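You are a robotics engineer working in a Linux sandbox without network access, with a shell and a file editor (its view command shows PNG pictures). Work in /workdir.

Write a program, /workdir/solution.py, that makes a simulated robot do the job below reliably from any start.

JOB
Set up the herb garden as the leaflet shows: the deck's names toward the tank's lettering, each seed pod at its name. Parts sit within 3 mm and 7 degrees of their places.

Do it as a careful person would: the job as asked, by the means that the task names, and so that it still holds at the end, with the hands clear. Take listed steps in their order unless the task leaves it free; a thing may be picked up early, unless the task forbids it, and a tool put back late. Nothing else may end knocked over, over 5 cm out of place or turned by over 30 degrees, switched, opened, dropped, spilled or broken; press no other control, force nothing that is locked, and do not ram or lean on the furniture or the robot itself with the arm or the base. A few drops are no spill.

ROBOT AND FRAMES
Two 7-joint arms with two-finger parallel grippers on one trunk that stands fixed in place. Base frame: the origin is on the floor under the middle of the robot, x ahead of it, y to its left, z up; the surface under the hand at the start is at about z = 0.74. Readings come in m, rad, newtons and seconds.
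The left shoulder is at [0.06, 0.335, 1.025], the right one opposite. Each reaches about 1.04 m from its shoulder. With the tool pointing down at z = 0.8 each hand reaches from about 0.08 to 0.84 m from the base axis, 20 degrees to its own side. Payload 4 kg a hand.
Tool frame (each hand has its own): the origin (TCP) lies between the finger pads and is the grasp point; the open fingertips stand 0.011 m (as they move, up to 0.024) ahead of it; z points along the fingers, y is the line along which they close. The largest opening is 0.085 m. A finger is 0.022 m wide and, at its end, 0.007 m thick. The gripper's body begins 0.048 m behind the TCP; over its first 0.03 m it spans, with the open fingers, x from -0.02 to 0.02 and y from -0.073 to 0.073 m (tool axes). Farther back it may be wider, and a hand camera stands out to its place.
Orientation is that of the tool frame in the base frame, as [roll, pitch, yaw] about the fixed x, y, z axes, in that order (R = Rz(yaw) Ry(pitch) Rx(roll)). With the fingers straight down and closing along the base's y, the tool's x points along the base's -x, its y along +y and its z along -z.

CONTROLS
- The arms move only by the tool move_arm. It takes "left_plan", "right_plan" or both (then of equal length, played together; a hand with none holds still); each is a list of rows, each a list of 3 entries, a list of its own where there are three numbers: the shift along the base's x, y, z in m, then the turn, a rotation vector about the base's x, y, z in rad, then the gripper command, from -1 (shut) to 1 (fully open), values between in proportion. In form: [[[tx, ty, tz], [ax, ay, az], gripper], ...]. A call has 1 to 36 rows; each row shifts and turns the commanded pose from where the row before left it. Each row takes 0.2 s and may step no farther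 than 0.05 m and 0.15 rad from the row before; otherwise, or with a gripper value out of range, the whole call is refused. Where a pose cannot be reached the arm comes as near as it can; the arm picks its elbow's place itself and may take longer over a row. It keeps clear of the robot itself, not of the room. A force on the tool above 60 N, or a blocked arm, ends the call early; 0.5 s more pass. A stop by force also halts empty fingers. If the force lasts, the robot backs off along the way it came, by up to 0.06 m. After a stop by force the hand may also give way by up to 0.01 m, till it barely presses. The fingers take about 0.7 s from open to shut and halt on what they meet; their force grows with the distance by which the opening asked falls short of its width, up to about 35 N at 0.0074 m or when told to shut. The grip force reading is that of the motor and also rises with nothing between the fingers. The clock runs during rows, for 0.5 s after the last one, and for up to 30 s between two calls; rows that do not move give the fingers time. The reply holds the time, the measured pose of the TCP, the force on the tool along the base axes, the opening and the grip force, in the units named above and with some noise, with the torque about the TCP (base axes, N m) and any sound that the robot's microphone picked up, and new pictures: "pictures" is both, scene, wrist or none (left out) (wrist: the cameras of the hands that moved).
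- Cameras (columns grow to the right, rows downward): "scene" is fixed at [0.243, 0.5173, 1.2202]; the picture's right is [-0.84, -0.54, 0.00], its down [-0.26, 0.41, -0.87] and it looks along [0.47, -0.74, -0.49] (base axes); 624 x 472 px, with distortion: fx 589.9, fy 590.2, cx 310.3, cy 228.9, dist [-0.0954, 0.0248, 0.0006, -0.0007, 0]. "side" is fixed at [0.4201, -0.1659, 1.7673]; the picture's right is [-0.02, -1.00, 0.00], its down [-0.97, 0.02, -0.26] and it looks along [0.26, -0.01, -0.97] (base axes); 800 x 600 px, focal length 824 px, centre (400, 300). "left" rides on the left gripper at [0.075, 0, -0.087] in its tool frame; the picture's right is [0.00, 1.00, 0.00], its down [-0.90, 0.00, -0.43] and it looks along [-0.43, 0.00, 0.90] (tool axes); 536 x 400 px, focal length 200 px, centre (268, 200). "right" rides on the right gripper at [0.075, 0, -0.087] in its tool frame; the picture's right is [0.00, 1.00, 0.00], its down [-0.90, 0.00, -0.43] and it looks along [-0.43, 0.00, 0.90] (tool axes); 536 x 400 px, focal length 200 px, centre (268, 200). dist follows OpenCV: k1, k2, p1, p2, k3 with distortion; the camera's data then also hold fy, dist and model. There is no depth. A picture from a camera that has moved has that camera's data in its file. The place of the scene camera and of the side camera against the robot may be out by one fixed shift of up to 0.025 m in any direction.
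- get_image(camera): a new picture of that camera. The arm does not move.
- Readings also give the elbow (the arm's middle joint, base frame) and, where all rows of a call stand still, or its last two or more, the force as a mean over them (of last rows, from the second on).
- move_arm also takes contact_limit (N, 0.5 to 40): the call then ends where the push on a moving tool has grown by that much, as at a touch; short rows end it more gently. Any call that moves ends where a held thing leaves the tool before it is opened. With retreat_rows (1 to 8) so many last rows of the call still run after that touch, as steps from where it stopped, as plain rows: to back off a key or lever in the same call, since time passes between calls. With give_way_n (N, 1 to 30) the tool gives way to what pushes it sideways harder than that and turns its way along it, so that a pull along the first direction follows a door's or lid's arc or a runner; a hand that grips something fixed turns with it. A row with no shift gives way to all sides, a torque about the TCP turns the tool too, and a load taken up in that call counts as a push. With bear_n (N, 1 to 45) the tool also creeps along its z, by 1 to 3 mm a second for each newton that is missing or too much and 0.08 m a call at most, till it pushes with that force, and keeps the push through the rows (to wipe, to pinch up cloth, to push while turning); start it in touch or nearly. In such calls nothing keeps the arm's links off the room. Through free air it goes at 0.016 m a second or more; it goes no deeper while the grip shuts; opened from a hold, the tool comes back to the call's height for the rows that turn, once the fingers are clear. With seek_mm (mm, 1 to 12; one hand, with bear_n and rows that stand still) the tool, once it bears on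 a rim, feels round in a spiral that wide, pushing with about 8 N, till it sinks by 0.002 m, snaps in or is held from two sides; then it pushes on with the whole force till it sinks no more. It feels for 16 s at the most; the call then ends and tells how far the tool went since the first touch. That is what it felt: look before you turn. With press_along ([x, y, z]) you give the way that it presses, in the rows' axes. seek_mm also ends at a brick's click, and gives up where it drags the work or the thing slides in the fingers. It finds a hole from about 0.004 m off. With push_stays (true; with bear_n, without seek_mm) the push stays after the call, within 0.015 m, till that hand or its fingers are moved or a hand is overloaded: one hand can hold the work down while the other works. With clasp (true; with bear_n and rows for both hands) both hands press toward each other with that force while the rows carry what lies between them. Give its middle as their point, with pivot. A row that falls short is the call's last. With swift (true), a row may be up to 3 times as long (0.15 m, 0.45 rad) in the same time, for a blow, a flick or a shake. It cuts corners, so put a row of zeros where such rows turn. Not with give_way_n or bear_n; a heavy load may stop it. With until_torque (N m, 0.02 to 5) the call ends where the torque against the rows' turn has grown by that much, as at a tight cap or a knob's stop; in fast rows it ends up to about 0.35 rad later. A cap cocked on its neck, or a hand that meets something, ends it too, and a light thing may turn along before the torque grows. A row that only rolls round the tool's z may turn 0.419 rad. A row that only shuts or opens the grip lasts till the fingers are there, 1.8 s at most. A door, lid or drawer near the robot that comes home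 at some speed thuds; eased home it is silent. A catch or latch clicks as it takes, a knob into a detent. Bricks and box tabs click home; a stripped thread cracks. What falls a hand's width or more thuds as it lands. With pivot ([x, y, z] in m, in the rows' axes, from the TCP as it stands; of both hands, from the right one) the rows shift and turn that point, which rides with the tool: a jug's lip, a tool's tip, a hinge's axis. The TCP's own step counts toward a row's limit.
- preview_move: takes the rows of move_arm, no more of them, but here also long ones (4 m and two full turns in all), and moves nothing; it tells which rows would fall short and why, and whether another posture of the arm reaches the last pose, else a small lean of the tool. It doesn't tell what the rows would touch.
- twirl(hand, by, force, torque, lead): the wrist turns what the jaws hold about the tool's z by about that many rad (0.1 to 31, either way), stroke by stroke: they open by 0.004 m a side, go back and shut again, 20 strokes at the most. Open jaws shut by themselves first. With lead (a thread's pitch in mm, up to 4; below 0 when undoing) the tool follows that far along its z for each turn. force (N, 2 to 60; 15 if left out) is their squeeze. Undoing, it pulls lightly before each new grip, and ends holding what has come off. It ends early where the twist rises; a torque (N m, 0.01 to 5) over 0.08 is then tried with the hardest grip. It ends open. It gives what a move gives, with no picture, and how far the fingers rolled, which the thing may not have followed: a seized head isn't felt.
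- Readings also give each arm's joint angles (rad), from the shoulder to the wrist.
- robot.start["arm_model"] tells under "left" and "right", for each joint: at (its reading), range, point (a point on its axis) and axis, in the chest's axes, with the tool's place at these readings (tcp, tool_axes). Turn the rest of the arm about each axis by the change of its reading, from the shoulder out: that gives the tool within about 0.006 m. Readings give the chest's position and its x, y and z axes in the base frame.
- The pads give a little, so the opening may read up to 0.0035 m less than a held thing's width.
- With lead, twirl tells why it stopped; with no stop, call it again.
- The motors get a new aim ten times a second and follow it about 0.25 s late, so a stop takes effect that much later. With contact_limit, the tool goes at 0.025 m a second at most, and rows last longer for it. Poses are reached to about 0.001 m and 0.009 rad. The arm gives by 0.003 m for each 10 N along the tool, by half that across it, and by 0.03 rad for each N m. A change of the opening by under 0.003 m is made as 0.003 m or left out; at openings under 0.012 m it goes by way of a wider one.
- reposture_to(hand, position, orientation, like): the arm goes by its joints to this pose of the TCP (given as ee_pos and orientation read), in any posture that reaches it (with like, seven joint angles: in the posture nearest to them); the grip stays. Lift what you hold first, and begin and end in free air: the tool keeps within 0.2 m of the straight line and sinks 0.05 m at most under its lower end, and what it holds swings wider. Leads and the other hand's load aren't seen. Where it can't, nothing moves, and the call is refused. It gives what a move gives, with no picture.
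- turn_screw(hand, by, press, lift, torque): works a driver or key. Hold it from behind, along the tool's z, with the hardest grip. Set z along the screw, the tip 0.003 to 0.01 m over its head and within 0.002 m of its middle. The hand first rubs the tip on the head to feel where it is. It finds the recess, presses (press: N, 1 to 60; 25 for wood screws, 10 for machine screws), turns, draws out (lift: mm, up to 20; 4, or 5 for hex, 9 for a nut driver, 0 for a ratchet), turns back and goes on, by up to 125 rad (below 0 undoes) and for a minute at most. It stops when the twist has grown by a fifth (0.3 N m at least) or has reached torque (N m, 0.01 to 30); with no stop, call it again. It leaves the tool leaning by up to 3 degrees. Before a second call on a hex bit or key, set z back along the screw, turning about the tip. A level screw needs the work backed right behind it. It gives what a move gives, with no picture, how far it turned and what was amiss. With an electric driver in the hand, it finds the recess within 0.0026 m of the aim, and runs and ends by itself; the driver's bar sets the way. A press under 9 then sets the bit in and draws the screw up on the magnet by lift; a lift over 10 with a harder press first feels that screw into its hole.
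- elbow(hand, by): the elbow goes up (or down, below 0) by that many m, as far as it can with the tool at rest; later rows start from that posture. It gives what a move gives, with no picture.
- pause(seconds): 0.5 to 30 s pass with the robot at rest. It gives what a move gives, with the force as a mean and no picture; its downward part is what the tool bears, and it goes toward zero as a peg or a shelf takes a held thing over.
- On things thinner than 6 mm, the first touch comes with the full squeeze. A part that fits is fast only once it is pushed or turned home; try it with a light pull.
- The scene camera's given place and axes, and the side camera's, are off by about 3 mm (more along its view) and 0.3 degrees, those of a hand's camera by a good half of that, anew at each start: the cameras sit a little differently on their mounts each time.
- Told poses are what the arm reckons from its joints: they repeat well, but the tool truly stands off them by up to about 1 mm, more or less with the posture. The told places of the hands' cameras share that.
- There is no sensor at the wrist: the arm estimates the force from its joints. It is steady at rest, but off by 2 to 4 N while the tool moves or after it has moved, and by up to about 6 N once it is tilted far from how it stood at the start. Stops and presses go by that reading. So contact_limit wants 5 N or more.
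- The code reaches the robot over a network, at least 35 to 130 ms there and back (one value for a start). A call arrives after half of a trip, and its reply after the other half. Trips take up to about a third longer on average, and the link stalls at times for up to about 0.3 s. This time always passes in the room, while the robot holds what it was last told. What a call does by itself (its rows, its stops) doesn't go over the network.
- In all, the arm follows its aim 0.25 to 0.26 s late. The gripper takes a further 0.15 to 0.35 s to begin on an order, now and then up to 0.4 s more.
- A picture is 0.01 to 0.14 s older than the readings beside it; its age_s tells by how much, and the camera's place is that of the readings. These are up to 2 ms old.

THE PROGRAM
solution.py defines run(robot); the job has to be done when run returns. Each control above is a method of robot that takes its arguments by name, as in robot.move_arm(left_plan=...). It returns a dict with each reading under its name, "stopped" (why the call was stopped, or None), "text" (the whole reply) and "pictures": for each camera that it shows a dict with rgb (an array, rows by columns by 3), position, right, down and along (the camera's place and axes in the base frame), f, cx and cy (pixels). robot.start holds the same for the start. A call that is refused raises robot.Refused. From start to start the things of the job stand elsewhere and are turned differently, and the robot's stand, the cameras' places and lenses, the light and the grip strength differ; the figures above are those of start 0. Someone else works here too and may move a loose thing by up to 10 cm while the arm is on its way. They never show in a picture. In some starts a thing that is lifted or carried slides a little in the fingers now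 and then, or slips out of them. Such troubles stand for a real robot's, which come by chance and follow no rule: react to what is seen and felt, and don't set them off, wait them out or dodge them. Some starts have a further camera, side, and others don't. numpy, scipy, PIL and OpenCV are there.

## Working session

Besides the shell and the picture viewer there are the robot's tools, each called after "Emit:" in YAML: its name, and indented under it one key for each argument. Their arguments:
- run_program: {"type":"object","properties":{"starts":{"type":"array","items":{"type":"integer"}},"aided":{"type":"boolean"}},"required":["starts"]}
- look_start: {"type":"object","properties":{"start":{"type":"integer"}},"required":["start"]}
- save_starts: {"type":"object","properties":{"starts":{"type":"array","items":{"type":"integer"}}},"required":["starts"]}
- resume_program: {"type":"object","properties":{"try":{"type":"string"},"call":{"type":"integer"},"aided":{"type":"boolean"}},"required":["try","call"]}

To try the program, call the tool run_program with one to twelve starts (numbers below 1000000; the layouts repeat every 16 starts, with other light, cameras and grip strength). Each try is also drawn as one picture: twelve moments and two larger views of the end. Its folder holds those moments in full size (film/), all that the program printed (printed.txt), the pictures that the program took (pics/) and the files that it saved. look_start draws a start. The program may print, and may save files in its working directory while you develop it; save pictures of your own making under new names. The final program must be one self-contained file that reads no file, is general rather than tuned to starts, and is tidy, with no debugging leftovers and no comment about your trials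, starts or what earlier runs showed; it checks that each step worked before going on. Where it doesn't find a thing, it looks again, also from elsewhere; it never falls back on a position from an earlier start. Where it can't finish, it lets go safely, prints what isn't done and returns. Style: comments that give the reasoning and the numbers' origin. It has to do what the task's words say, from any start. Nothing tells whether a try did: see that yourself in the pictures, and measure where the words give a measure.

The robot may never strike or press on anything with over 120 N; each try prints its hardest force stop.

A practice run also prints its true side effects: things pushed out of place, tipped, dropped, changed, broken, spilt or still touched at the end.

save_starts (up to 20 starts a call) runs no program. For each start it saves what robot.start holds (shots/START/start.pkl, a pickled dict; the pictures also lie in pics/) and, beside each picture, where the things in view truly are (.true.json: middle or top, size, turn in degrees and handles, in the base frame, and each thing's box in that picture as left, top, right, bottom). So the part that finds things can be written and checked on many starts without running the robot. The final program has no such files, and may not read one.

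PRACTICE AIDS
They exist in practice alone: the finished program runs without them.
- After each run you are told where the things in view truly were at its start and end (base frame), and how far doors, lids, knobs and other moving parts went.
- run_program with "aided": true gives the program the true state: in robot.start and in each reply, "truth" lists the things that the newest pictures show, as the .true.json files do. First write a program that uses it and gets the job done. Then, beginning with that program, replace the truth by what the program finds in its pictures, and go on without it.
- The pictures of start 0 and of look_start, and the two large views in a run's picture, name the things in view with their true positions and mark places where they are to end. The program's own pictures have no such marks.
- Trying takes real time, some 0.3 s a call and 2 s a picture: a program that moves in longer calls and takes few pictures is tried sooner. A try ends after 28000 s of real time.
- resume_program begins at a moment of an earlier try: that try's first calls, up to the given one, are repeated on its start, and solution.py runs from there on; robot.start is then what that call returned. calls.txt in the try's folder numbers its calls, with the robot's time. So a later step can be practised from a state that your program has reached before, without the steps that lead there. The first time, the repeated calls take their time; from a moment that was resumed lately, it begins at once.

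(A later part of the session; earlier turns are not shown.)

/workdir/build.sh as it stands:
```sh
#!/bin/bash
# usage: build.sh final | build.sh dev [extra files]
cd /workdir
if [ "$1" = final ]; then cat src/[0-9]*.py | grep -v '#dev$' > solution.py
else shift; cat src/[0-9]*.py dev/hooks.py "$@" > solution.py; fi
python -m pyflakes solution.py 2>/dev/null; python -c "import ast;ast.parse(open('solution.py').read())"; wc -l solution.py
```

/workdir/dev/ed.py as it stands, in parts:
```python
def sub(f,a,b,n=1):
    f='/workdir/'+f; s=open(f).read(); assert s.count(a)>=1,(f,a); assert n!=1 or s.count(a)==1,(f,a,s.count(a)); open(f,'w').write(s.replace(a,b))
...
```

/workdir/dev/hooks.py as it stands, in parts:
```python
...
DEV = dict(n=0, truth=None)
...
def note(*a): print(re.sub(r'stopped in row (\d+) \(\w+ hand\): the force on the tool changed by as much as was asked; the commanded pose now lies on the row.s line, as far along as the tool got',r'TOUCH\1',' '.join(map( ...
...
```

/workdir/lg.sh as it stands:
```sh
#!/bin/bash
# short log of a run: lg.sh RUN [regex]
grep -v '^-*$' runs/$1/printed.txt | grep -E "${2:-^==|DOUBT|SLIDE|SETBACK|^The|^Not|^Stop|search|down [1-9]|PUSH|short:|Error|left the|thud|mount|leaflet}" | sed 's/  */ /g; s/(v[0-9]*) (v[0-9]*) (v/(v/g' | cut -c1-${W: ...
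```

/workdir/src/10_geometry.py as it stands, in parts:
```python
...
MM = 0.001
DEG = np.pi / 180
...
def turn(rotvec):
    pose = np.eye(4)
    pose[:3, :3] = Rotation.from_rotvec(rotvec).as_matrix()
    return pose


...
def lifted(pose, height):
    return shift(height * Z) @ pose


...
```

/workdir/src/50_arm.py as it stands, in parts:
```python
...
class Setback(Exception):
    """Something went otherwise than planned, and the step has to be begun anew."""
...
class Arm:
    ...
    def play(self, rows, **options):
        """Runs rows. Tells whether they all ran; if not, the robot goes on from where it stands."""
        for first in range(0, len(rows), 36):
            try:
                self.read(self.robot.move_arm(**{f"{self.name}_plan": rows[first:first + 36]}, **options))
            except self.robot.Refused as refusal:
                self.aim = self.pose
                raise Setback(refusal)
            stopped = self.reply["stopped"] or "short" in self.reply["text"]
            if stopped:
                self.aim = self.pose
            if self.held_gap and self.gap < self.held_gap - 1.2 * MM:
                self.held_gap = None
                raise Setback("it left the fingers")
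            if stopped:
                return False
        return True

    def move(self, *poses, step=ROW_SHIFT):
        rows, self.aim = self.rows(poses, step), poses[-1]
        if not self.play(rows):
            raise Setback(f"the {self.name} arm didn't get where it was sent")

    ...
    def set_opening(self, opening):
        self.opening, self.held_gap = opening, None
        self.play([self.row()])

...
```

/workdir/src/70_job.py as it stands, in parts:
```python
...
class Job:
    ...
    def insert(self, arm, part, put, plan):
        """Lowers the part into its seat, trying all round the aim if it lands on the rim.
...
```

```bash
cd /workdir && cat src/65_bench.py dev/hooks.py dev/ed.py
```

```text
# ---------------------------------------------------------------- what stands where

@dataclass(eq=False)
class Seat:
    """A place in the finished garden."""
    kind: str
    under: "Seat" = None
    offset: tuple = (0, 0, 0)       # mm, on the part in the seat under it
    part: Part = None
    felt_home: bool = False         # the part was felt to go all the way in
    failures: list = field(default_factory=list)    # the plans that have gone wrong

    @property
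    def pose(self):
        return self.under.part.pose @ shift(np.array(self.offset) * MM)

    def holds(self, pose):
        """Whether a part at this pose is home: as near as the job asks, give or take the seat's play."""
        home = nearest_like(self.kind, self.pose, pose)
        hinge = SHAPES[self.kind].corners.mean(0) * Z
        off = apply(pose, hinge) - apply(home, hinge)
        return np.linalg.norm(off[:2]) < 3.5 * MM and abs(off[2]) < 3 * MM and angle_between(home, pose) < 7 * DEG


def leaflet_order(herbs):
    """The seats in the order of the leaflet's steps; herbs are the names on the deck, left to right."""
    tank = Seat("tank")
    deck, post = Seat("deck", tank, (0, 0, 53)), Seat("post", tank, (*SOCKET, 25))
    baskets = [Seat("basket", deck, (*hole, PLATE - 28)) for hole in HOLES]
    pods = [Seat(herb, basket, (0, 0, 4)) for herb, basket in zip(herbs, baskets)]
    domes = [Seat("dome", basket, (0, 0, 28)) for basket in baskets]
    return [tank, Seat("pump", tank, (0, 0, 4)), deck, *baskets, *pods, *domes, post, Seat("hood", post, (0, 0, 136))]


def read_herbs(deck, views):
    """The herbs in the order of the coloured bars that go with the names on the deck."""
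    bars = apply(deck.pose, np.array([[(x + along, y, PLATE) for along in (-15, 0, 15)] for x, y in BARS]) * MM)
    votes = [sum(view.sample(view.paint(colour) * view.free, view.project(bars)).sum(1) for view in views)
             for colour in HERBS.values()]
    _, order = linear_sum_assignment(np.transpose(votes), maximize=True)
    return [list(HERBS)[index] for index in order]


class Bench:
    """Keeps track of the parts. A lost one keeps its last pose, and its seat till it is found elsewhere."""

    def __init__(self):
        self.parts, self.seats = [], []
        self.lost = [Part(kind, shift(FIELD.mean((0, 1)) + TABLE_Z * Z)) for kind in KIT for _ in range(KIT[kind])]

    def but(self, part):
        """The other parts, as far as their places are known."""
        return [other for other in self.parts + list(filter(self.seat_of, self.lost)) if other is not part]

    @property
    def obstacles(self):
        return self.parts + self.lost

    def seat_of(self, part):
        return next((seat for seat in self.seats if seat.part is part), None)

    def loose(self, kind):
        return [part for part in self.parts if part.kind == kind and not self.seat_of(part)]

    def riders(self, part):
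        """All that sits in or on a part."""
        above = [seat.part for seat in self.seats if seat.part and seat.under and seat.under.part is part]
        return above + [rider for other in above for rider in self.riders(other)]

    @property
    def landmark(self):
        """The part that tells best where the garden is: the deck once it is on, else the tank."""
        seated = {seat.kind: seat.part for seat in self.seats if seat.part}
        return seated.get("deck", seated.get("tank"))

    def shift_part(self, part, pose):
        change = pose @ inverse(part.pose)
        moved = self.seats[0].part if part is self.landmark else part
        for other in [moved, *self.riders(moved)]:
            other.pose = change @ other.pose

    def doubt(self, part):
        if part in self.parts:
            self.parts.remove(part)
            self.lost.append(part)

    def accept(self, part):
        self.lost.remove(part)
        self.parts.append(part)

    def unseat(self, part):
        for other in [part, *self.riders(part)] if self.seat_of(part) else []:
            self.seat_of(other).part = None
            if other is not part:
                self.doubt(other)

    def refit(self, part, views, play):
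        """Fits a part that stands about where it is believed to; play is in m.

        A wide search may catch on a neighbouring edge, so it has to fit clearly better than a narrow one.
        """
        found, wide = (fit(part.shape, part.pose, views, standing(play, play / 0.06), self.but(part), reaches)
                       for reaches in ((4, 3, 2, 2), (9, 7, 5, 4, 3, 2, 2)))
        if play > 4 * MM and wide.score > found.score + 0.15:
            found = wide
        note(" refit", part.kind, f"m{found.match:.2f} n{found.count:.0f}", dpose(part.pose, found.pose), vs(Part(part.kind, found.pose)))  #dev
        if found.score > FOUND:
            self.shift_part(part, found.pose)
        return found

    def review(self, views):
        """Doubts each part that someone may have moved, if these views ought to show it and don't."""
        missing = []
        for part in self.parts:
            shown = [view for view in best_views(part, views) if worth(view, part) > 2.5]
            if shown and part.kind != "leaflet" and (part is self.landmark or not self.seat_of(part)):
                found = fit(part.shape, part.pose, shown, standing(2 * MM, 2 * DEG), self.but(part), (4, 3, 2))
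                missing += [part] * found.refuted
                if found.refuted: note(" DOUBT", part.kind, f"m{found.match:.2f} n{found.count:.0f}", vs(part))  #dev
        for part in missing:
            self.doubt(part)
        return missing

    def search(self, views):
        """Looks for the lost parts in these views."""
        for part in sorted(self.lost, key=lambda part: list(SHAPES).index(part.kind)):
            seat = self.seat_of(part)
            if part is self.landmark and (self.riders(part) or not self.tank_stands_under(part, views)):
                found = self.whole_garden(views)
            else:
                found = self.near_seat(seat, views) if seat else Fit(part.pose, 0, 0)
                if found.score < CERTAIN and not (found.score > FOUND and seat.holds(found.pose)):
                    elsewhere = self.anywhere(part, views)
                    if elsewhere.score > max(found.score, CERTAIN if seat and seat.felt_home else 0):
                        found = elsewhere
                if found.score > FOUND:
                    self.settle(part, found.pose, views)
            note(" search", part.kind, f"m{found.match:.2f} n{found.count:.0f}", "seated" * bool(self.seat_of(part)), vs(Part(part.kind, found.pose)))  #dev
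            if found.score > FOUND:
                self.accept(part)

    def whole_garden(self, views):
        """Finds the garden, which moves as one, by its landmark."""
        part = self.landmark
        loose = [other for other in self.parts if not self.seat_of(other)]
        found = find(part.kind, resting(part.kind, part.bottom), views, loose)
        if found.score > CHANCE:
            self.shift_part(part, found.pose)
        return self.refit(part, best_views(part, views), 2 * MM)

    def tank_stands_under(self, part, views):
        tank = self.seats[0].part
        return part is not tank and fit(tank.shape, tank.pose, views, standing(2 * MM, 2 * DEG),
                                        self.but(tank) + [part]).score > 0.4

    def near_seat(self, seat, views):
        """The best fit of a part that is in its seat, or has stuck on the way in."""
        guesses = [Part(seat.kind, lifted(seat.pose, height * MM)) for height in range(0, HANDLING[seat.kind].depth + 7, 7)]
        return max((fit(guess.shape, guess.pose, best_views(guess, views), afloat(4 * MM, 4 * DEG), self.but(seat.part),
                        (7, 5, 4, 3, 2, 2)) for guess in guesses), key=lambda found: found.score)

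    def anywhere(self, part, views):
        """The best fit of a part that lies on the table, in the tank or on the deck."""
        levels = [TABLE_Z] + [other.pose[2, 3] + {"tank": 4, "deck": PLATE}[other.kind] * MM
                              for other in self.parts if other.kind in ("tank", "deck") and self.seats]
        rests = [rest for level in levels for rest in resting(part.kind, level)]
        found = find(part.kind, rests, views, self.but(part))
        if 0.3 < found.score < CERTAIN:     # it may lean on something
            leaning = fit(part.shape, found.pose, best_views(Part(part.kind, found.pose), views),
                          afloat(6 * MM, 10 * DEG), self.but(part), (7, 6, 5, 4, 3, 2, 2))
            if leaning.score > found.score + 0.15:
                return leaning
        return found

    def settle(self, part, pose, views):
        """Takes a found pose. In a seat only the post and the hood on it have play enough to lean."""
        seat = self.seat_of(part)
        if not (seat and seat.holds(pose)):
            self.unseat(part)
        elif part.kind not in ("post", "hood"):
            pose = fit(part.shape, seat.pose, views, standing(2 * MM, 2 * DEG), self.but(part)).pose
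        else:
            slack = [0.3 * MM, 0.3 * MM, 0.01 * MM, 1 * DEG, 1 * DEG, 1 * DEG]
            pose = fit(part.shape, seat.pose, views, slack, self.but(part), hinge=20 * MM * Z).pose
        part.pose = pose


# ======== development hooks (not part of the final program)
import pickle, time as _time
np.set_printoptions(precision=1, suppress=True, linewidth=200)
DEV = dict(n=0, truth=None)
import re
def note(*a): print(re.sub(r'stopped in row (\d+) \(\w+ hand\): the force on the tool changed by as much as was asked; the commanded pose now lies on the row.s line, as far along as the tool got',r'TOUCH\1',' '.join(map(str,a))))
def desc(T):
    e=Rotation.from_matrix(T[:3,:3]).as_euler('xyz')/DEG
    return f"[{T[0,3]*1000:.1f} {T[1,3]*1000:.1f} {T[2,3]*1000:.1f} | {e[0]:.1f} {e[1]:.1f} {e[2]:.1f}]"
def dpose(a,b,short=False):
    return f"{(b[:3,3]-a[:3,3])*1000}{rotation_between(a,b)/DEG}".replace('  ',' ')
def tdesc(arm,T): return f"az {azimuth_of(T)/DEG%360:.0f} lean {np.arcsin(T[2,0])/DEG:.0f} tw {arm.twist(T)/DEG:.0f} st {arm.stretch(T):.3f}"
def sounds(arm): return [l for l in arm.reply['text'].split('\n') if 'sound' in l]
def tkind(t):
    n=t['name'].split(); return n[0] if n[1]=='pod' else 'hood' if n[1]=='lamp' else n[1]
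def vs(part,tool=None):
    T=[t for t in DEV['truth'] or [] if tkind(t)==part.kind]
    if not T: return desc(part.pose)
    c=part.shape.corners; mid=apply(part.pose,(c.min(0)+c.max(0))/2)
    t=min(T,key=lambda t:np.linalg.norm(mid-t['centre']))
    tilt=np.degrees(np.arccos(np.clip(part.pose[2,2],-1,1))); e=mid-t['centre']
    if tool is not None and (np.linalg.norm(e)>2.6*MM or abs(t['tilt']-tilt)>2.5 and abs(180-t['tilt']-tilt)>2.5):
        return f"SLIDE tool {-tool[:3,:3].T@e*1000} tilt {tilt:.1f}/{t['tilt']}"
    return f"<{e*1000} yaw {heading(part.pose[:3,0])/DEG:.1f}/{t['yaw']:.0f} tilt {tilt:.1f}/{t['tilt']} z {t['foot_top_z'][0]}>".replace('  ',' ')
_read=Arm.read
def _read2(self,reply):
    _read(self,reply)
    DEV['time']=reply['time_s']
    if reply.get('truth'): DEV['truth']=reply['truth']
    if reply.get('stopped') or 'short' in reply['text'] or sounds(self): note('   !',self.name,reply['time_s'],reply.get('stopped'),[l for l in reply['text'].split('\n') if 'short' in l or 'sound' in l])
Arm.read=_read2
_look=Arm.look
def _look2(self):
    v=_look(self); v.n=DEV['n']; pic=self.reply['pictures'][self.name]; job=DEV.get('job')
    d=dict(pic); d['rgb']=cv2.imencode('.png',pic['rgb'])[1]
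    d.update(tool=self.pose,gap=self.gap,hand=self.name,truth=self.reply.get('truth'),tag='',mount=self.mount,gains=self.gains,held=self.held_gap,time=self.reply['time_s'],
             parts=[(p.kind,p.pose) for p in job.bench.parts],lost=[(p.kind,p.pose) for p in job.bench.lost],seats=[(s.kind,s.part.pose if s.part else None) for s in job.bench.seats])
    pickle.dump(d,open(f"v{DEV['n']:03d}.pkl",'wb')); print(f"  (v{DEV['n']:03d})",end=''); DEV['n']+=1
    return v
Arm.look=_look2
_init=Job.__init__
def _init2(self,robot): _init(self,robot); DEV['job']=self
Job.__init__=_init2
_run=run
def run(robot):
    try: _run(robot)
    finally: print('-'*2400)
def sub(f,a,b,n=1):
    f='/workdir/'+f; s=open(f).read(); assert s.count(a)>=1,(f,a); assert n!=1 or s.count(a)==1,(f,a,s.count(a)); open(f,'w').write(s.replace(a,b))
def between(f,a,b,new):
    f='/workdir/'+f; s=open(f).read(); i=s.index(a); j=s.index(b,i) if b else len(s); open(f,'w').write(s[:i]+new+s[j:])
G,K,V,S,A,P,B,J=('src/'+n+'.py' for n in '10_geometry 20_parts 30_vision 40_search 50_arm 60_plan 65_bench 70_job'.split())
H='dev/hooks.py'
```

```bash
cd /workdir && for s in 100 101 102 103 104 105 106 107 108 109 110 111; do echo "#### $s"; W=170 ./lg.sh 014_start$s 'DOUBT|SLIDE|SETBACK|^The|^Not|^Stop|down [1-9]|DETOUR|short:|Error|left the|thud' | head -20; done
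```

```text
#### 100
 down 1 short 0 [-0.8 -0.2 -0. ][ 0.1 -0.1 0.1] <[ 1. -1. 0.2] yaw 87.6/-92 tilt 0.4/0 z 0.765>
The garden is set up.
#### 101
 ! right 546.4 stopped in row 1 (right hand): the held thing left the tool; the commanded pose is now the measured one []
The dome: the right arm didn't get where it was sent.
 SETBACK <[ 0.2 1.1 -13.5] yaw 30.0/-83 tilt 0.0/0 z 0.754>
The garden is set up.
#### 102
The pump: it isn't between the fingers.
 SETBACK <[ 12.5 -98.2 -0.5] yaw -110.6/-114 tilt 0.0/0 z 0.74>
 (v040) held basket m0.90 n60 [-1.1 -0.1 -1.4][ 0. -1. 0.] <[ 0.2 -0. 0.5] yaw 44.4/-106 tilt 0.9/3 z 0.848> was SLIDE tool [-1.1 -0.2 -0.8] tilt 0.3/3
 (v041) held basket m0.94 n60 [-1.2 -0. -1.7][ 0. -1.3 -0. ] <[1. 0.6 0.8] yaw 44.4/-106 tilt 1.2/3 z 0.81> was SLIDE tool [-2.2 -0.3 -1.3] tilt 0.3/3
The garden is set up.
#### 103
 DOUBT pump m0.00 n76 <[-18. -95. -0.5] yaw -82.3/-80 tilt 0.0/0 z 0.74>
The pump: things aren't where they were.
 SETBACK <[-18. -95. -0.5] yaw -82.3/-80 tilt 0.0/0 z 0.74>
 (v032) held basket m0.84 n60 [-0. 0.3 0. ][-0.1 -0.1 -0. ] <[0.5 2.3 0.5] yaw -30.3/-61 tilt 0.3/0 z 0.847> was SLIDE tool [0.5 2.5 0.8] tilt 0.2/0
 (v104) held post m0.86 n75 [-3.4 -0.3 3.9][ 0.1 -1.9 -0.1] <[0.8 1.6 0.3] yaw 170.4/-10 tilt 88.0/88 z 0.976> was SLIDE tool [-0.5 0.4 3.1] tilt 89.9/88
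 (v106) held post m0.86 n74 [-2.9 -0.7 5.6][ 0.2 -2.2 -0.2] <[3.7 2.6 0.1] yaw 89.0/-91 tilt 2.4/2 z 0.806> was SLIDE tool [ 1.3 -3. 0.4] tilt 0.3/2
 down 1 short 0 [-0.3 -0.2 35.4][ 0.1 -0.1 0.1] <[ 0.4 1.9 -34.8] yaw 89.6/-90 tilt 0.3/2 z 0.8>
 down 2 short 0 [-0.4 -0.4 35.3][ 0.1 -0.1 0.1] <[ 1.4 1.9 -34.8] yaw 89.6/-90 tilt 0.3/2 z 0.8>
 down 3 short 0 [ 0.3 0.4 35.5][-0.3 -0.1 0.1] <[ 0.4 1.9 -34.8] yaw 89.6/-90 tilt 0.3/2 z 0.8>
 down 4 short 0 [-2.5 -0.5 34.6][0.1 0.2 0.2] <[ 4.4 1.9 -33.8] yaw 89.6/-90 tilt 0.3/1 z 0.798>
 down 5 short 0 [ 1.2 -1. 35.8][-0.4 0.1 -0.3] <[ 0.4 3.9 -34.8] yaw 89.6/-91 tilt 0.3/1 z 0.8>
 down 6 short 0 [-0.7 1.4 35.4][-0.1 -0.2 -0.4] <[ 2.4 0.9 -34.8] yaw 89.6/-91 tilt 0.3/1 z 0.8>
 down 7 short 0 [-1.1 -1.3 35.6][-0.2 -0.1 -0.4] <[ 3.4 3.9 -34.8] yaw 89.6/-91 tilt 0.3/0 z 0.8>
 down 8 short 0 [ 1.7 -0.1 35.4][-0.2 -0.1 0.1] <[ 0.4 1.9 -34.8] yaw 89.6/-90 tilt 0.3/0 z 0.8>
 down 9 short 0 [-1.1 0.7 0.6][-0.1 -0.2 0.1] <[3.4 1.9 0.2] yaw 89.6/-90 tilt 0.3/1 z 0.765>
 down 1 short 0 [-0.7 0.2 -1.3][0. 0. 0.1] [753.2 -187.5 902.6 | -2.0 0.5 -92.0]
The garden is set up.
#### 104
 (v023) held deck m0.68 n381 [ 0.1 -0.1 6.6][-0. 0.7 0.1] <[-0.1 -0.1 0.7] yaw -76.6/-76 tilt 0.9/1 z 0.817> was SLIDE tool [ 0. -0.1 7.3] tilt 0.2/1
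 ! right 648.2 stopped in row 4 (right hand): the held thing left the tool; the commanded pose is now the measured one []
The post: it left the fingers.
 SETBACK <[ 0.2 1.2 -0. ] yaw -171.6/7 tilt 90.0/90 z 0.74>
 ! right 684.8 stopped in row 6 (right hand): the held thing left the tool; the commanded pose is now the measured one []
The post: it left the fingers.
 SETBACK <[-3.4 10.1 -0. ] yaw -173.4/6 tilt 90.0/90 z 0.74>
 (v112) held post m0.97 n74 [ 1.4 -0.3 1.6][ 0.1 0.1 -0.1] <[ 0.5 -0.1 0.6] yaw 103.7/104 tilt 0.3/180 z 0.804> was SLIDE tool [2. 0.1 1.8] tilt 0.3/180
The garden is set up.
#### 105
The garden is set up.
#### 106
The garden is set up.
#### 107
The basket: it isn't between the fingers.
 SETBACK <[30.5 67.2 0.1] yaw -30.0/-82 tilt 0.0/0 z 0.74>
The garden is set up.
#### 108
 (v100) held post m0.00 n5 [ 0. 0. -0.][ 0. 0. -0.] <[1.3 3.7 0.9] yaw -9.7/-9 tilt 90.0/90 z 0.984> was SLIDE tool [-2.1 -0.6 3.3] tilt 90.0/90
 (v101) held post m0.70 n71 [-3. 0.2 -2.4][-0. -2.1 0. ] <[-0.3 0.5 2.7] yaw -107.2/-107 tilt 2.1/0 z 0.862> was SLIDE tool [-2.5 0.5 1.9] tilt 0.1/0
 (v102) held post m0.90 n69 [-3.2 -0.6 -0.6][ 0.2 -0.5 0.1] <[-2.2 1.2 1.3] yaw -107.1/-107 tilt 0.5/0 z 0.804> was SLIDE tool [-1.9 0.1 2.5] tilt 0.0/0
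The garden is set up.
#### 109
The garden is set up.
#### 110
 (v071) held thyme m0.88 n53 [-0.5 0.2 -0.4][-0.1 1.4 -0. ] <[0.7 1.4 0.1] yaw 69.7/-75 tilt 1.6/2 z 0.852> was SLIDE tool [-2.6 0. -0.5] tilt 0.2/2
The garden is set up.
#### 111
The garden is set up.
```

```bash
cd /workdir && grep -v '^-*$' runs/014_start101/printed.txt | grep -n -B14 -A22 "546.4" | cut -c1-220; echo; grep -v '^-*$' runs/014_start104/printed.txt | sed -n '/^== post/,$p' | cut -c1-220 | head -70
```

```text
153-  (v076) held dome m1.00 n22 [ 0.1 -0.1 0.7][0. 0.5 0. ] <[ 0.4 0.7 -0.2] yaw 30.1/-87 tilt 0.6/0 z 0.849> was <[0.4 0.6 0.4] yaw 30.1/-87 tilt 0.2/0 z 0.849>
154-  (v077) held dome m0.58 n22 [ 0.6 0. -0.3][ 0. -0.6 0. ] <[-0.3 0.6 0.4] yaw 53.2/-64 tilt 0.3/0 z 0.848> was <[-0.8 0.1 -0. ] yaw 53.2/-64 tilt 0.4/0 z 0.848>
155- refit deck m0.95 n110 [ 0.7 -0.5 -0. ][-0. -0. -0.1] <[-0.1 0.5 0.5] yaw -97.1/-97 tilt 0.0/0 z 0.793>
156- refit basket m1.00 n12 [ 0.1 -0.  0. ][ 0. -0. 0.] <[-0.5 0.4 0.1] yaw -52.1/-82 tilt 0.0/0 z 0.776>
157-  (v078) held dome m0.61 n22 [-0.1 0.  0.3][-0.  0.2 -0. ] <[ 0.1 -0.1 0.4] yaw 53.2/-64 tilt 0.1/0 z 0.821> was <[ 0.1 -0.  0.7] yaw 53.2/-64 tilt 0.2/0 z 0.821>
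158- refit deck m0.95 n97 [ 0.  0.1 -0. ][ 0. -0. -0.1] <[-0.1 0.6 0.5] yaw -97.2/-97 tilt 0.0/0 z 0.793>
159- refit basket m0.00 n0 [0. 0. 0.][0. 0. 0.] <[-0.3 0.5 0.1] yaw -52.2/-82 tilt 0.0/0 z 0.776>
160- down 0 short 0 [0.2 0.4 0.1][ 0.1 -0.3 0.1] <[-0.3 0.4 0.1] yaw 53.0/-64 tilt 0.2/0 z 0.804>
161-  (v079) refit dome m0.80 n36 [ 0.1 0.2 -0. ][ 0. -0. 0.] <[-0.2 0.7 0.5] yaw 53.0/-64 tilt 0.0/0 z 0.804>
162- options 2451
163-== dome  right cost 0.6 az 30 lean 6 tw 25 st 0.590 -> az 68 lean 6 tw 35 st 0.664 526.1
164-  (v080) refit dome m1.00 n36 [ 0.2 -0.1 -0. ][ 0. -0. -0.] <[0.2 0.9 0.5] yaw 30.0/-83 tilt 0.0/0 z 0.74>
165-  (v081) refit dome m1.00 n36 [-0.1 0.3 -0. ][ 0. -0. -0.] <[0.2 1.1 0.5] yaw 30.0/-83 tilt 0.0/0 z 0.74>
166- gap 0.0423 5.9
167:   ! right 546.4 stopped in row 1 (right hand): the held thing left the tool; the commanded pose is now the measured one []
168-The dome: the right arm didn't get where it was sent.
169- SETBACK <[ 0.2  1.1 -13.5] yaw 30.0/-83 tilt 0.0/0 z 0.754>
170-  (v082)  (v083)  (v084) search dome m1.00 n36  <[0.5 1. 0.5] yaw 0.0/-83 tilt 0.0/0 z 0.74>
171- options 2434
172-== dome  right cost 0.6 az 60 lean 6 tw 55 st 0.605 -> az 83 lean 6 tw 50 st 0.672 574.1
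173-  (v085) refit dome m1.00 n36 [-0.2 0.2 -0. ][ 0. -0. 0.] <[0.2 1.2 0.5] yaw 60.0/-83 tilt 0.0/0 z 0.74>
174-  (v086) refit dome m1.00 n35 [ 0.4 -0.4 -0. ][ 0. -0. 0.] <[0.7 0.8 0.5] yaw 60.0/-83 tilt 0.0/0 z 0.74>
175- gap 0.0423 7.7
176-  (v087) held dome m0.55 n22 [0.3 0. 0.4][-0.  0.1 -0. ] <[ 0.1 0.3 -1. ] yaw 59.9/-83 tilt 0.2/0 z 0.854> was <[-0.1 -0. -0.6] yaw 59.9/-83 tilt 0.2/0 z 0.854>
177-  (v088) held dome m0.87 n22 [ 0.2 -0.1 0.4][ 0. -0.1 0. ] <[-0.  0.8 -1. ] yaw 82.8/-60 tilt 0.1/0 z 0.867> was <[ 0.1 0.5 -0.6] yaw 82.8/-60 tilt 0.1/0 z 0.867>
178- refit deck m0.93 n218 [-0. 0. -0.][0. 0. 0.2] <[-0.2 0.6 0.5] yaw -97.1/-97 tilt 0.0/0 z 0.793>
179- refit basket m0.87 n39 [-0.4 0.8 -0. ][ 0. -0. 0.] <[0.1 1.5 0.1] yaw 68.0/-64 tilt 0.0/0 z 0.776>
180-  (v089) held dome m0.97 n22 [-0. -0.2 0.5][ 0. -0.3 0. ] <[-0.8 0.4 -1.1] yaw 82.8/-60 tilt 0.2/0 z 0.821> was <[-0.6 0.2 -0.6] yaw 82.8/-60 tilt 0.1/0 z 0.821>
181- refit deck m0.97 n155 [-0.3 0.1 -0. ][-0. 0. -0.] <[-0.5 0.7 0.5] yaw -97.1/-97 tilt 0.0/0 z 0.793>
182- refit basket m0.92 n10 [ 0.2 1.4 -0. ][-0. 0. -0.] <[0.1 3. 0.1] yaw 67.9/-64 tilt 0.0/0 z 0.776>
183- down 0 short 0 [-0.4 0.1 -0.4][ 0. -0.1 -0.1] <[0.9 1. 0. ] yaw 82.8/-60 tilt 0.1/0 z 0.804>
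184-  (v090) refit dome m1.00 n36 [-1.  0.5 -0. ][ 0. -0. 0.] <[-0.1 1.1 0.5] yaw 82.8/-60 tilt 0.0/0 z 0.804>
185- options 3567
186-== dome  right cost 0.4 az 60 lean -0 tw 49 st 0.556 -> az 83 lean 0 tw 57 st 0.656 611.7
187-  (v091) refit dome m1.00 n36 [ 0.6 -0.2 -0. ][ 0. -0. -0.] <[-0.5 1.2 0.5] yaw 60.0/-88 tilt 0.0/0 z 0.74>
188-  (v092) refit dome m0.98 n36 [ 0.  0.2 -0. ][ 0. -0. -0.] <[-0.5 1.4 0.5] yaw 60.0/-88 tilt 0.0/0 z 0.74>
189- gap 0.0423 8.1

== post  right cost 5.0 az 279 lean -45 tw -133 st 0.526 -> az 13 lean 45 tw -16 st 0.504 629.5
  (v098) refit post m0.92 n94 [ 2.5 -0.1 -0. ][ 0. -0. -0.8] <[ 0.2 0.2 -0. ] yaw -171.6/9 tilt 90.0/90 z 0.74>
  (v099) refit post m0.67 n13 [ 0.4 -1.3 0. ][0. 0. 0.2] <[ 0.9 -1.1 -0. ] yaw -171.4/9 tilt 90.0/90 z 0.74>
 gap 0.022 26.6
   ! right 648.2 stopped in row 4 (right hand): the held thing left the tool; the commanded pose is now the measured one []
The post: it left the fingers.
 SETBACK <[ 0.2 1.2 -0. ] yaw -171.6/7 tilt 90.0/90 z 0.74>
  (v100)  (v101)  (v102) search post m0.89 n94  <[-0.6 1.3 0. ] yaw -172.9/7 tilt 90.0/90 z 0.74>
 options 6
== post  right cost 4.9 az 277 lean -45 tw -135 st 0.516 -> az 13 lean 45 tw -16 st 0.504 670.2
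  (v103) refit post m0.96 n94 [ 1.8 -1.1 -0. ][-0. -0. -0.5] <[ 0.6 0.1 -0. ] yaw -173.4/7 tilt 90.0/90 z 0.74>
  (v104) refit post m0.76 n13 [ 0.3 -1.7 0. ][0. 0. 0.2] <[ 1.1 -1.6 -0. ] yaw -173.2/7 tilt 90.0/90 z 0.74>
 gap 0.022 26.6
   ! right 684.8 stopped in row 6 (right hand): the held thing left the tool; the commanded pose is now the measured one []
The post: it left the fingers.
 SETBACK <[-3.4 10.1 -0. ] yaw -173.4/6 tilt 90.0/90 z 0.74>
  (v105)  (v106)  (v107) search post m0.93 n94  <[-0.7 0.4 -0. ] yaw -174.2/6 tilt 90.0/90 z 0.74>
 options 6
== post  right cost 6.3 az 96 lean 45 tw 44 st 0.510 -> az 193 lean -45 tw 164 st 0.504 708.3
  (v108) refit post m0.86 n94 [1.1 0.5 0. ][ 0.  0. -0.4] <[-0.2 0.9 -0. ] yaw 5.3/6 tilt 90.0/90 z 0.74>
  (v109) refit post m0.91 n94 [ 0.6 -1. -0. ][-0. -0.  0.1] <[ 0.5 -0.1 -0. ] yaw 5.4/6 tilt 90.0/90 z 0.74>
 gap 0.022 27.2
  (v110) held post m0.93 n75 [-0.3 -0.4 1.4][ 0.2 -0.6 -0.2] <[ 0.5 0.2 -0.4] yaw 5.6/6 tilt 89.4/90 z 0.984> was <[ 0.6 -0.5 -0. ] yaw 5.3/6 tilt 90.0/90 z 0.984>
  (v111) held post m0.95 n74 [ 1.2 -0.3 1.8][ 0.1 -0.2 -0.1] <[0.5 0.2 0.3] yaw 103.1/103 tilt 0.2/180 z 0.865> was <[0.3 0.3 2.4] yaw 103.1/103 tilt 0.1/180 z 0.865>
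 refit deck m1.00 n49 [-0.4 0.5 -0. ][-0.  0. -0.1] <[-0.1 0.2 0.5] yaw -76.7/-76 tilt 0.0/0 z 0.793>
 refit tank m0.98 n46 [ 0.2 -0.3 0. ][ 0. -0.  0.1] <[ 0.5 -0. -0. ] yaw -76.6/-76 tilt 0.0/0 z 0.74>
  (v112) held post m0.97 n74 [ 1.4 -0.3 1.6][ 0.1 0.1 -0.1] <[ 0.5 -0.1 0.6] yaw 103.7/104 tilt 0.3/180 z 0.804> was SLIDE tool [2.  0.1 1.8] tilt 0.3/180
 refit deck m0.87 n49 [-0.3 0.1 0. ][ 0. 0. -0.] <[-0.2 -0.  0.5] yaw -76.7/-76 tilt 0.0/0 z 0.793>
 refit tank m0.83 n29 [ 0.3 -0.2 -0. ][0. 0. 0.] <[ 0.5 -0.2 -0. ] yaw -76.6/-76 tilt 0.0/0 z 0.74>
   ! right 750.0 TOUCH21 []
   ! right 753.0 TOUCH6 []
 down 0 short 0 [0.2 0.2 2.5][-0.1 0.  0.3] <[ 0.1 -0.2 -0.1] yaw 103.4/104 tilt 0.1/180 z 0.765>
  (v113) refit post m0.87 n79 [-0.4 -0.1 -0. ][-0. -0.  0.2] <[ 0.7 -0.3 -0. ] yaw 103.6/104 tilt 0.0/180 z 0.765>
  (v114)  (v115)  (v116) search post m0.89 n57 seated <[ 1.3 -0.6 -0.6] yaw -73.1/104 tilt 0.4/180 z 0.765>
 options 14
== hood  right cost 2.3 az 250 lean 18 tw -100 st 0.683 -> az 14 lean 18 tw -15 st 0.662 772.8
  (v117) refit hood m1.00 n286 [0.2 0.6 0. ][ 0. -0. -0.] [680.2 -620.7 740.0 | -0.0 -0.0 160.3]
  (v118) refit hood m0.96 n149 [-0. -0.2 0. ][-0. -0. -0.1] [680.1 -620.9 740.0 | -0.0 -0.0 160.3]
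 gap 0.0315 27.1
  (v119) held hood m0.94 n94 [ 0.3 0.1 -0.7][ 0.  0.2 -0.2] [680.3 -621.9 824.3 | 0.2 -0.0 160.2] was [680.4 -621.8 823.6 | 0.1 0.0 160.0]
  (v120) held hood m0.76 n94 [-0.2 0.1 0.3][-0. -0.5 0.1] [767.8 -153.4 949.0 | -0.0 0.4 -76.2] was [767.9 -153.3 949.4 | 0.5 0.4 -76.1]
 refit deck m0.85 n91 [-0.5 0.4 -0. ][-0. 0. 0.] <[-0.4 0.1 0.5] yaw -76.6/-76 tilt 0.0/0 z 0.793>
  (v121) held hood m0.77 n96 [-0.1 0.  0. ][-0.  0.1 0. ] [767.6 -152.4 932.1 | 0.9 0.1 -76.2] was [767.6 -152.4 932.1 | 0.8 0.1 -76.1]
 refit deck m0.83 n76 [ 0.2 0.1 -0. ][-0. 0. 0.] <[-0.1 0.2 0.5] yaw -76.6/-76 tilt 0.0/0 z 0.793>
 down 0 short 0 [0. 0.5 0.4][0.1 0.3 0.1] [767.1 -152.2 901.6 | 0.4 0.3 -76.0]
  (v122) refit hood m0.61 n249 [-0.4 -0.5 -0. ][ 0. -0. -0.7] [767.1 -152.7 901.0 | 0.2 0.3 -76.6]
  (v123)  (v124)  (v125) search hood m0.96 n507 seated [765.9 -153.1 902.0 | 3.1 0.2 -76.5]
The garden is set up.
```

```bash
cd /workdir && grep -v '^-*$' runs/014_start103/printed.txt | sed -n '/^== post/,$p' | cut -c1-220 | head -50; grep -v '^-*$' runs/014_start108/printed.txt | sed -n '/^== post/,$p' | cut -c1-220 | head -30
```

```text
== post  left cost 4.6 az 261 lean 38 tw -70 st 0.563 -> az 179 lean -52 tw -128 st 0.677 686.9
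  (v102) refit post m1.00 n94 [ 0.3 -0. -0. ][ 0. -0. -0.1] <[ 1.2 0.6 -0. ] yaw 170.7/-10 tilt 90.0/90 z 0.74>
  (v103) refit post m0.96 n94 [ 0.1 0.5 -0. ][ 0. -0. -0.] <[ 1.3 1.1 -0. ] yaw 170.7/-10 tilt 90.0/90 z 0.74>
 gap 0.0219 24.5
  (v104) held post m0.86 n75 [-3.4 -0.3 3.9][ 0.1 -1.9 -0.1] <[0.8 1.6 0.3] yaw 170.4/-10 tilt 88.0/88 z 0.976> was SLIDE tool [-0.5  0.4  3.1] tilt 89.9/88
  (v105) held post m0.94 n74 [-3.1 -0.8 5.9][ 0.2 -2.6 -0.3] <[ 3.6 2. -0.5] yaw 88.6/-92 tilt 2.6/2 z 0.865> was <[0.7 2.4 0.8] yaw 88.6/-92 tilt 0.1/2 z 0.865>
 refit deck m0.00 n0 [0. 0. 0.][0. 0. 0.] <[-0.2 0.2 0.5] yaw -91.2/-91 tilt 0.0/0 z 0.793>
 refit tank m0.96 n44 [ 2.5 -0.1 0. ][-0. -0.  0.2] <[ 2. -0. -0.] yaw -91.0/-91 tilt 0.0/0 z 0.74>
  (v106) held post m0.86 n74 [-2.9 -0.7 5.6][ 0.2 -2.2 -0.2] <[3.7 2.6 0.1] yaw 89.0/-91 tilt 2.4/2 z 0.806> was SLIDE tool [ 1.3 -3.   0.4] tilt 0.3/2
 refit deck m0.60 n45 [-0.1 0.1 -0. ][-0.  0.  0.5] <[2.2 0.2 0.5] yaw -90.6/-91 tilt 0.0/0 z 0.793>
 refit tank m0.95 n29 [0.5 0.1 0. ][-0. -0.  0.1] <[ 2.4 0.3 -0. ] yaw -90.4/-91 tilt 0.0/0 z 0.74>
   ! left 726.4 TOUCH6 []
   ! left 729.1 TOUCH7 []
 down 0 short 0 [-0.3 -0.7 35.3][ 0.2 -0.4 -0. ] <[ 0.4  2.9 -34.8] yaw 89.6/-91 tilt 0.3/3 z 0.8>
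   ! left 735.0 TOUCH7 []
   ! left 738.0 TOUCH8 []
 down 1 short 0 [-0.3 -0.2 35.4][ 0.1 -0.1 0.1] <[ 0.4  1.9 -34.8] yaw 89.6/-90 tilt 0.3/2 z 0.8>
   ! left 744.8 TOUCH6 []
   ! left 747.6 TOUCH7 []
 down 2 short 0 [-0.4 -0.4 35.3][ 0.1 -0.1 0.1] <[ 1.4  1.9 -34.8] yaw 89.6/-90 tilt 0.3/2 z 0.8>
   ! left 755.1 TOUCH7 []
   ! left 758.7 TOUCH8 []
 down 3 short 0 [ 0.3 0.4 35.5][-0.3 -0.1 0.1] <[ 0.4  1.9 -34.8] yaw 89.6/-90 tilt 0.3/2 z 0.8>
   ! left 765.4 TOUCH6 []
   ! left 768.7 TOUCH8 []
 down 4 short 0 [-2.5 -0.5 34.6][0.1 0.2 0.2] <[ 4.4  1.9 -33.8] yaw 89.6/-90 tilt 0.3/1 z 0.798>
   ! left 775.4 TOUCH7 []
   ! left 778.2 TOUCH8 []
 down 5 short 0 [ 1.2 -1. 35.8][-0.4 0.1 -0.3] <[ 0.4  3.9 -34.8] yaw 89.6/-91 tilt 0.3/1 z 0.8>
   ! left 785.3 TOUCH8 []
   ! left 788.3 TOUCH8 []
 down 6 short 0 [-0.7 1.4 35.4][-0.1 -0.2 -0.4] <[ 2.4  0.9 -34.8] yaw 89.6/-91 tilt 0.3/1 z 0.8>
   ! left 795.2 TOUCH7 []
   ! left 798.1 TOUCH8 []
   ! left 800.9 TOUCH7 []
 down 7 short 0 [-1.1 -1.3 35.6][-0.2 -0.1 -0.4] <[ 3.4  3.9 -34.8] yaw 89.6/-91 tilt 0.3/0 z 0.8>
   ! left 809.2 TOUCH7 []
   ! left 812.0 TOUCH7 []
 down 8 short 0 [ 1.7 -0.1 35.4][-0.2 -0.1 0.1] <[ 0.4  1.9 -34.8] yaw 89.6/-90 tilt 0.3/0 z 0.8>
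 down 9 short 0 [-1.1 0.7 0.6][-0.1 -0.2 0.1] <[3.4 1.9 0.2] yaw 89.6/-90 tilt 0.3/1 z 0.765>
  (v107) refit post m0.86 n79 [0.6 0.7 0. ][-0.  0.  0.5] <[3.1 1.6 0. ] yaw 90.1/-91 tilt 0.0/0 z 0.765>
  (v108)  (v109)  (v110) search post m0.74 n59 seated <[ 0.9 -0.4 1.8] yaw -96.0/-91 tilt 0.3/0 z 0.765>
 options 14
== hood  right cost 1.4 az 265 lean 12 tw -80 st 0.562 -> az 359 lean 13 tw -28 st 0.674 840.7
  (v111) refit hood m0.99 n283 [-0.5 0.7 0. ][ 0.  0. -0.1] [563.6 -631.4 740.0 | -0.0 0.0 174.9]
  (v112) refit hood m0.94 n153 [ 0.1 -0.  0. ][ 0. -0. 0.] [563.7 -631.4 740.0 | -0.0 0.0 174.9]
 gap 0.0316 25.3
  (v113) held hood m0.95 n97 [-0.4 0.  0.1][ 0.1 -0.5 -0.3] [563.5 -631.2 820.5 | -0.5 -0.1 174.9] was [563.5 -631.6 820.7 | 0.0 -0.1 174.6]
  (v114) held hood m0.85 n122 [ 0.3 -0.1 1.9][-0.  3.5 0.1] [755.9 -183.6 942.9 | 4.2 0.8 -91.1] was [755.2 -183.6 944.7 | 0.8 0.8 -91.0]
 refit deck m0.74 n94 [-2.8 -0.2 -0. ][-0.  0. -0.8] <[-0.1 0.1 0.5] yaw -91.3/-91 tilt 0.0/0 z 0.793>
== post  left cost 4.6 az 81 lean -45 tw 108 st 0.599 -> az 343 lean 45 tw 34 st 0.637 662.2
  (v098) refit post m1.00 n94 [ 0.9 0.7 -0. ][ 0. -0. -0.1] <[-0.  0.2 -0. ] yaw -9.4/-9 tilt 90.0/90 z 0.74>
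  (v099) refit post m0.90 n17 [0.2 4.3 0. ][-0.  0. -0.3] <[ 0.5 4.4 -0. ] yaw -9.6/-9 tilt 90.0/90 z 0.74>
 gap 0.0221 32.9
  (v100) held post m0.00 n5 [ 0. 0. -0.][ 0. 0. -0.] <[1.3 3.7 0.9] yaw -9.7/-9 tilt 90.0/90 z 0.984> was SLIDE tool [-2.1 -0.6  3.3] tilt 90.0/90
  (v101) held post m0.70 n71 [-3.  0.2 -2.4][-0. -2.1 0. ] <[-0.3 0.5 2.7] yaw -107.2/-107 tilt 2.1/0 z 0.862> was SLIDE tool [-2.5  0.5  1.9] tilt 0.1/0
 refit deck m1.00 n32 [0.5 0.1 0. ][-0. -0.  0.1] <[-0.3 0.2 0.5] yaw -106.9/-107 tilt 0.0/0 z 0.793>
 refit tank m0.92 n40 [ 0.2 -0.4 0. ][ 0.  0. -0.2] <[-0.1 -0. -0. ] yaw -107.3/-107 tilt 0.0/0 z 0.74>
  (v102) held post m0.90 n69 [-3.2 -0.6 -0.6][ 0.2 -0.5 0.1] <[-2.2 1.2 1.3] yaw -107.1/-107 tilt 0.5/0 z 0.804> was SLIDE tool [-1.9  0.1  2.5] tilt 0.0/0
 refit deck m0.98 n27 [-0.4 0.3 -0. ][-0.  0.  0.1] <[-0.6 0.1 0.5] yaw -107.0/-107 tilt 0.0/0 z 0.793>
 refit tank m0.70 n40 [ 0.4 -0.3 0. ][-0. -0. 0.] <[-0.1 0.1 -0. ] yaw -107.1/-107 tilt 0.0/0 z 0.74>
   ! left 707.3 TOUCH6 []
 down 0 short 0 [0.2 0.2 3.1][ 0.1 -0.2 0.2] <[-0.5 -0.4 0.9] yaw -107.1/-107 tilt 0.2/0 z 0.765>
  (v103) refit post m0.88 n79 [-0.7 0.7 0. ][-0.  0.  0.1] <[-0.3 0.3 0. ] yaw -107.0/-107 tilt 0.0/0 z 0.765>
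  (v104)  (v105)  (v106) search post m0.78 n57 seated <[-1.5 -0.9 -1.2] yaw -109.2/-107 tilt 1.6/0 z 0.765>
 options 14
== hood  right cost 1.6 az 98 lean -12 tw 107 st 0.612 -> az 163 lean -12 tw 133 st 0.684 737.1
  (v107) refit hood m0.97 n520 [-1.3 -0.7 -0. ][ 0. 0. -0.] [647.1 -597.2 740.0 | -0.0 -0.0 -172.0]
  (v108) refit hood m0.95 n509 [0. 0.1 0. ][-0. 0. 0.] [647.1 -597.1 740.0 | 0.0 -0.0 -172.0]
 gap 0.0317 33.0
  (v109) held hood m0.97 n482 [ 0.1 -0. -0.2][ 0.3 -0.1 0. ] [647.1 -597.8 817.7 | 0.2 -0.2 -172.2] was [647.1 -597.9 817.5 | 0.1 0.1 -172.1]
  (v110) held hood m0.76 n482 [ 0.1 -0.  0.1][ 0.  0.1 -0. ] [749.1 -158.8 943.2 | 0.3 -0.3 -107.2] was [749.2 -158.8 943.3 | 0.5 -0.3 -107.2]
 refit deck m1.00 n162 [-0.6 -1. -0. ][-0. -0. -0.1] <[-0.8 -1.1 0.5] yaw -107.1/-107 tilt 0.0/0 z 0.793>
  (v111) held hood m0.76 n482 [-0. -0. -0.][-0. -0. -0.] [746.8 -161.9 932.7 | 0.4 0.0 -107.7] was [746.8 -161.9 932.7 | 0.3 0.0 -107.7]
 refit deck m0.91 n165 [ 0. -0.1 -0. ][-0. -0.  0.1] <[-0.7 -1.2 0.5] yaw -107.0/-107 tilt 0.0/0 z 0.793>
 down 0 short 0 [-0.1 0.7 0.2][-0.2 0.1 -0.1] [747.1 -162.3 900.9 | 0.2 0.3 -107.3]
  (v112) refit hood m0.52 n520 [-2.3 1.4 -0. ][ 0. -0.  0.1] [745.0 -161.0 901.0 | 0.3 0.0 -107.3]
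  (v113)  (v114)  (v115) search hood m0.90 n513 seated [746.4 -160.7 901.9 | 2.9 -0.4 -107.0]
The garden is set up.
```

```bash
cd /workdir && ls runs | tr '\n' ' '; echo; for r in runs/01[1-4]_*; do grep -E "^== post|held post| down [0-9]+ short" $r/printed.txt | sed -n '/^== post/,$p' | awk -v r=$(basename $r) '/^== post/{h=$3" "$9; n=0} /held post/{l=$0} /down/{ if(l!=""){print r,h,l; l=""} }' | sed 's/  */ /g; s/(v[0-9]*)//g; s/held post//; s/yaw [^ ]* //g; s/ z 0\.[0-9]*//g' | cut -c1-170; done
```

```text
002_start0 003_start0 003_start1 004_start0 006_start0 007_start0 008_start1 008_start2 008_start3 008_start4 008_start5 008_start6 009_start5 010_start1 011_start5 012_start7 012_start8 013_start10 013_start11 013_start12 013_start13 013_start14 013_start15 013_start24 013_start9 014_start100 014_start101 014_start102 014_start103 014_start104 014_start105 014_start106 014_start107 014_start108 014_start109 014_start110 014_start111 
012_start7 left 38   m0.88 n75 [2.4 0. 0.3][-0. 0.8 0. ] <[-0. 0.4 1.8] tilt 0.8/0> was SLIDE tool [ 3.1 -0.4 2.4] tilt 0.1/0
012_start8 right 45   m0.93 n75 [-1. 0.1 2.6][-0. -0.6 -0. ] <[ 0.8 0.9 -1.4] tilt 0.6/180> was <[-0.9 0.4 -0.3] tilt 0.1/180>
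013_start10 left 38   m0.89 n75 [-0.8 0.2 2.2][-0. -0.7 0.1] <[ 2.3 -0.5 -0.3] tilt 0.5/0> was <[ 1. -0.5 0.5] tilt 0.3/0>
013_start11 left 38   m0.90 n74 [-0.1 -0.4 2. ][ 0.1 -0.3 -0.1] <[ 2.1 -0.9 0.3] tilt 0.1/0> was <[ 0.9 -0.5 1.5] tilt 0.3/0>
013_start12 right 45   m0.90 n74 [-0.1 -0.4 1.5][ 0.1 0. -0.1] <[ 1.7 -0.6 -0.5] tilt 0.4/180> was <[ 0.6 -0.1 0.5] tilt 0.2/180>
013_start13 left 45   m0.93 n72 [-0.2 0.2 1.6][-0.1 -0.2 0.1] <[ 1.3 -0.6 -1.2] tilt 0.5/0> was <[ 0.2 -0.6 -0.2] tilt 0.3/0>
013_start14 left 38   m0.92 n74 [-0.3 -0.8 1.4][ 0.2 -0.1 -0.2] <[ 1.7 -0.4 -1.1] tilt 0.4/1> was <[ 0.6 -0.2 -0.5] tilt 0.2/1>
013_start15 left 45   m0.90 n73 [-1.2 -0.4 1. ][ 0.1 -0.2 -0.1] <[ 0.8 0.5 -1.7] tilt 0.2/0> was <[-0.5 0.7 -1.8] tilt 0.5/0>
013_start24 right 45   m0.96 n72 [-1.2 -0.6 1.3][ 0.2 -0.3 -0.2] <[ 1.1 0. -1.4] tilt 0.4/180> was <[-0.2 -0. -1.4] tilt 0.1/180>
013_start9 left 45   m0.95 n74 [ 0.6 -0.4 3.3][ 0.1 -0.6 -0.1] <[ 1.1 0.4 -1. ] tilt 0.5/0> was <[0.1 0.6 1.8] tilt 0.2/0>
014_start100 left 38   m0.97 n74 [-1.1 -0.3 3. ][ 0.1 -0.9 -0.1] <[ 1.8 -1. -1. ] tilt 1.1/0> was <[-0.1 -0.9 -0.1] tilt 0.2/0>
014_start101 left 45   m0.94 n74 [-0.6 0.4 1.3][-0.1 -0.4 0. ] <[ 0.1 1. -1.7] tilt 0.4/0> was <[-0.7 0.8 -1.2] tilt 0.1/0>
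014_start102 right 45   m0.93 n74 [ 0.2 -0. 1.7][-0. -0. 0.1] <[ 1.2 -0.6 -1.6] tilt 0.2/180> was <[ 0.3 0.1 -0.3] tilt 0.2/180>
014_start103 left 38   m0.86 n74 [-2.9 -0.7 5.6][ 0.2 -2.2 -0.2] <[3.7 2.6 0.1] tilt 2.4/2> was SLIDE tool [ 1.3 -3. 0.4] tilt 0.3/2
014_start104 right 45   m0.97 n74 [ 1.4 -0.3 1.6][ 0.1 0.1 -0.1] <[ 0.5 -0.1 0.6] tilt 0.3/180> was SLIDE tool [2. 0.1 1.8] tilt 0.3/180
014_start105 left 45   m0.95 n74 [-0.6 -0.9 2.3][ 0.2 -0.4 -0.2] <[ 1.6 -0.4 -1.5] tilt 0.7/0> was <[ 0. -0.1 -0.2] tilt 0.3/0>
014_start106 left 38   m0.76 n74 [-4.8 -0.3 6.8][ 0.1 -3.2 -0.1] <[ 4.7 -0.4 -0.6] tilt 3.4/0> was <[0.9 0.1 0. ] tilt 0.2/0>
014_start107 left 38   m0.96 n74 [-0.5 -0.2 2.2][ 0. -0.4 0. ] <[ 1.2 0.1 -0.9] tilt 0.4/0> was <[-0.3 0.5 0.1] tilt 0.1/0>
014_start108 left -45   m0.90 n69 [-3.2 -0.6 -0.6][ 0.2 -0.5 0.1] <[-2.2 1.2 1.3] tilt 0.5/0> was SLIDE tool [-1.9 0.1 2.5] tilt 0.0/0
014_start109 left 45   m0.87 n74 [0.3 0.4 2.1][-0.1 -0.2 0.1] <[ 1.1 0.6 -1.3] tilt 0.2/0> was <[0.1 0.5 0.4] tilt 0.2/0>
014_start110 left 38   m0.94 n75 [-0.2 -0.3 2.6][ 0.1 -0.7 -0.2] <[ 0.7 0.3 -0.9] tilt 0.8/0> was <[-0.5 0.1 0.6] tilt 0.3/0>
014_start111 left 45   m0.90 n72 [-1.1 0.2 1.6][-0. -0.6 0. ] <[ 1.1 0.1 -1.1] tilt 0.6/0> was <[ 0. -0.1 -0.8] tilt 0.1/0>
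```

```bash
cd /workdir && python - <<'E'
import sys; sys.path.insert(0,'dev')
from ed import *
sub(A,'''            if self.held_gap and self.gap < self.held_gap - 1.2 * MM:
''','''            if self.held_gap and (self.gap < self.held_gap - 1.2 * MM or "left the tool" in str(stopped)):
''')
E
cat > dev/drop.py <<'E'

DROP=dict(p=0.45,where='pick',kinds=None)
_pick=Job.pick
def _drop(arm,part,plan,h,tilt):
    note("DROP",part.kind,f"h {h*1000:.0f} tilt {tilt:.0f}")
    arm.move(lifted(arm.aim,h),lifted(arm.aim,h)@turn(tilt*DEG*Y))
    o=arm.opening; arm.set_opening(plan.width+12*MM); arm.set_opening(o)
    raise Setback("dropped by hook")
def _pick2(self,part,plan):
    hold=_pick(self,part,plan)
    rng=DEV.setdefault('rng',np.random.default_rng(int(abs(self.left.robot.start['left_ee_pos'][0])*1e5)))
    done=DEV.setdefault('dropped',set())
    if id(part) not in done and (not DROP['kinds'] or part.kind in DROP['kinds']):
        done.add(id(part))
        if DROP['where']=='pick' and rng.random()<DROP['p']:
            big=part.kind in('deck','hood','post')
            _drop(plan.arm,part,plan,rng.uniform(0.025,0.06),0 if big else rng.choice([-1,1])*rng.uniform(10,30))
    return hold
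Job.pick=_pick2
E
./build.sh dev dev/drop.py
```

```text
1587 solution.py
```

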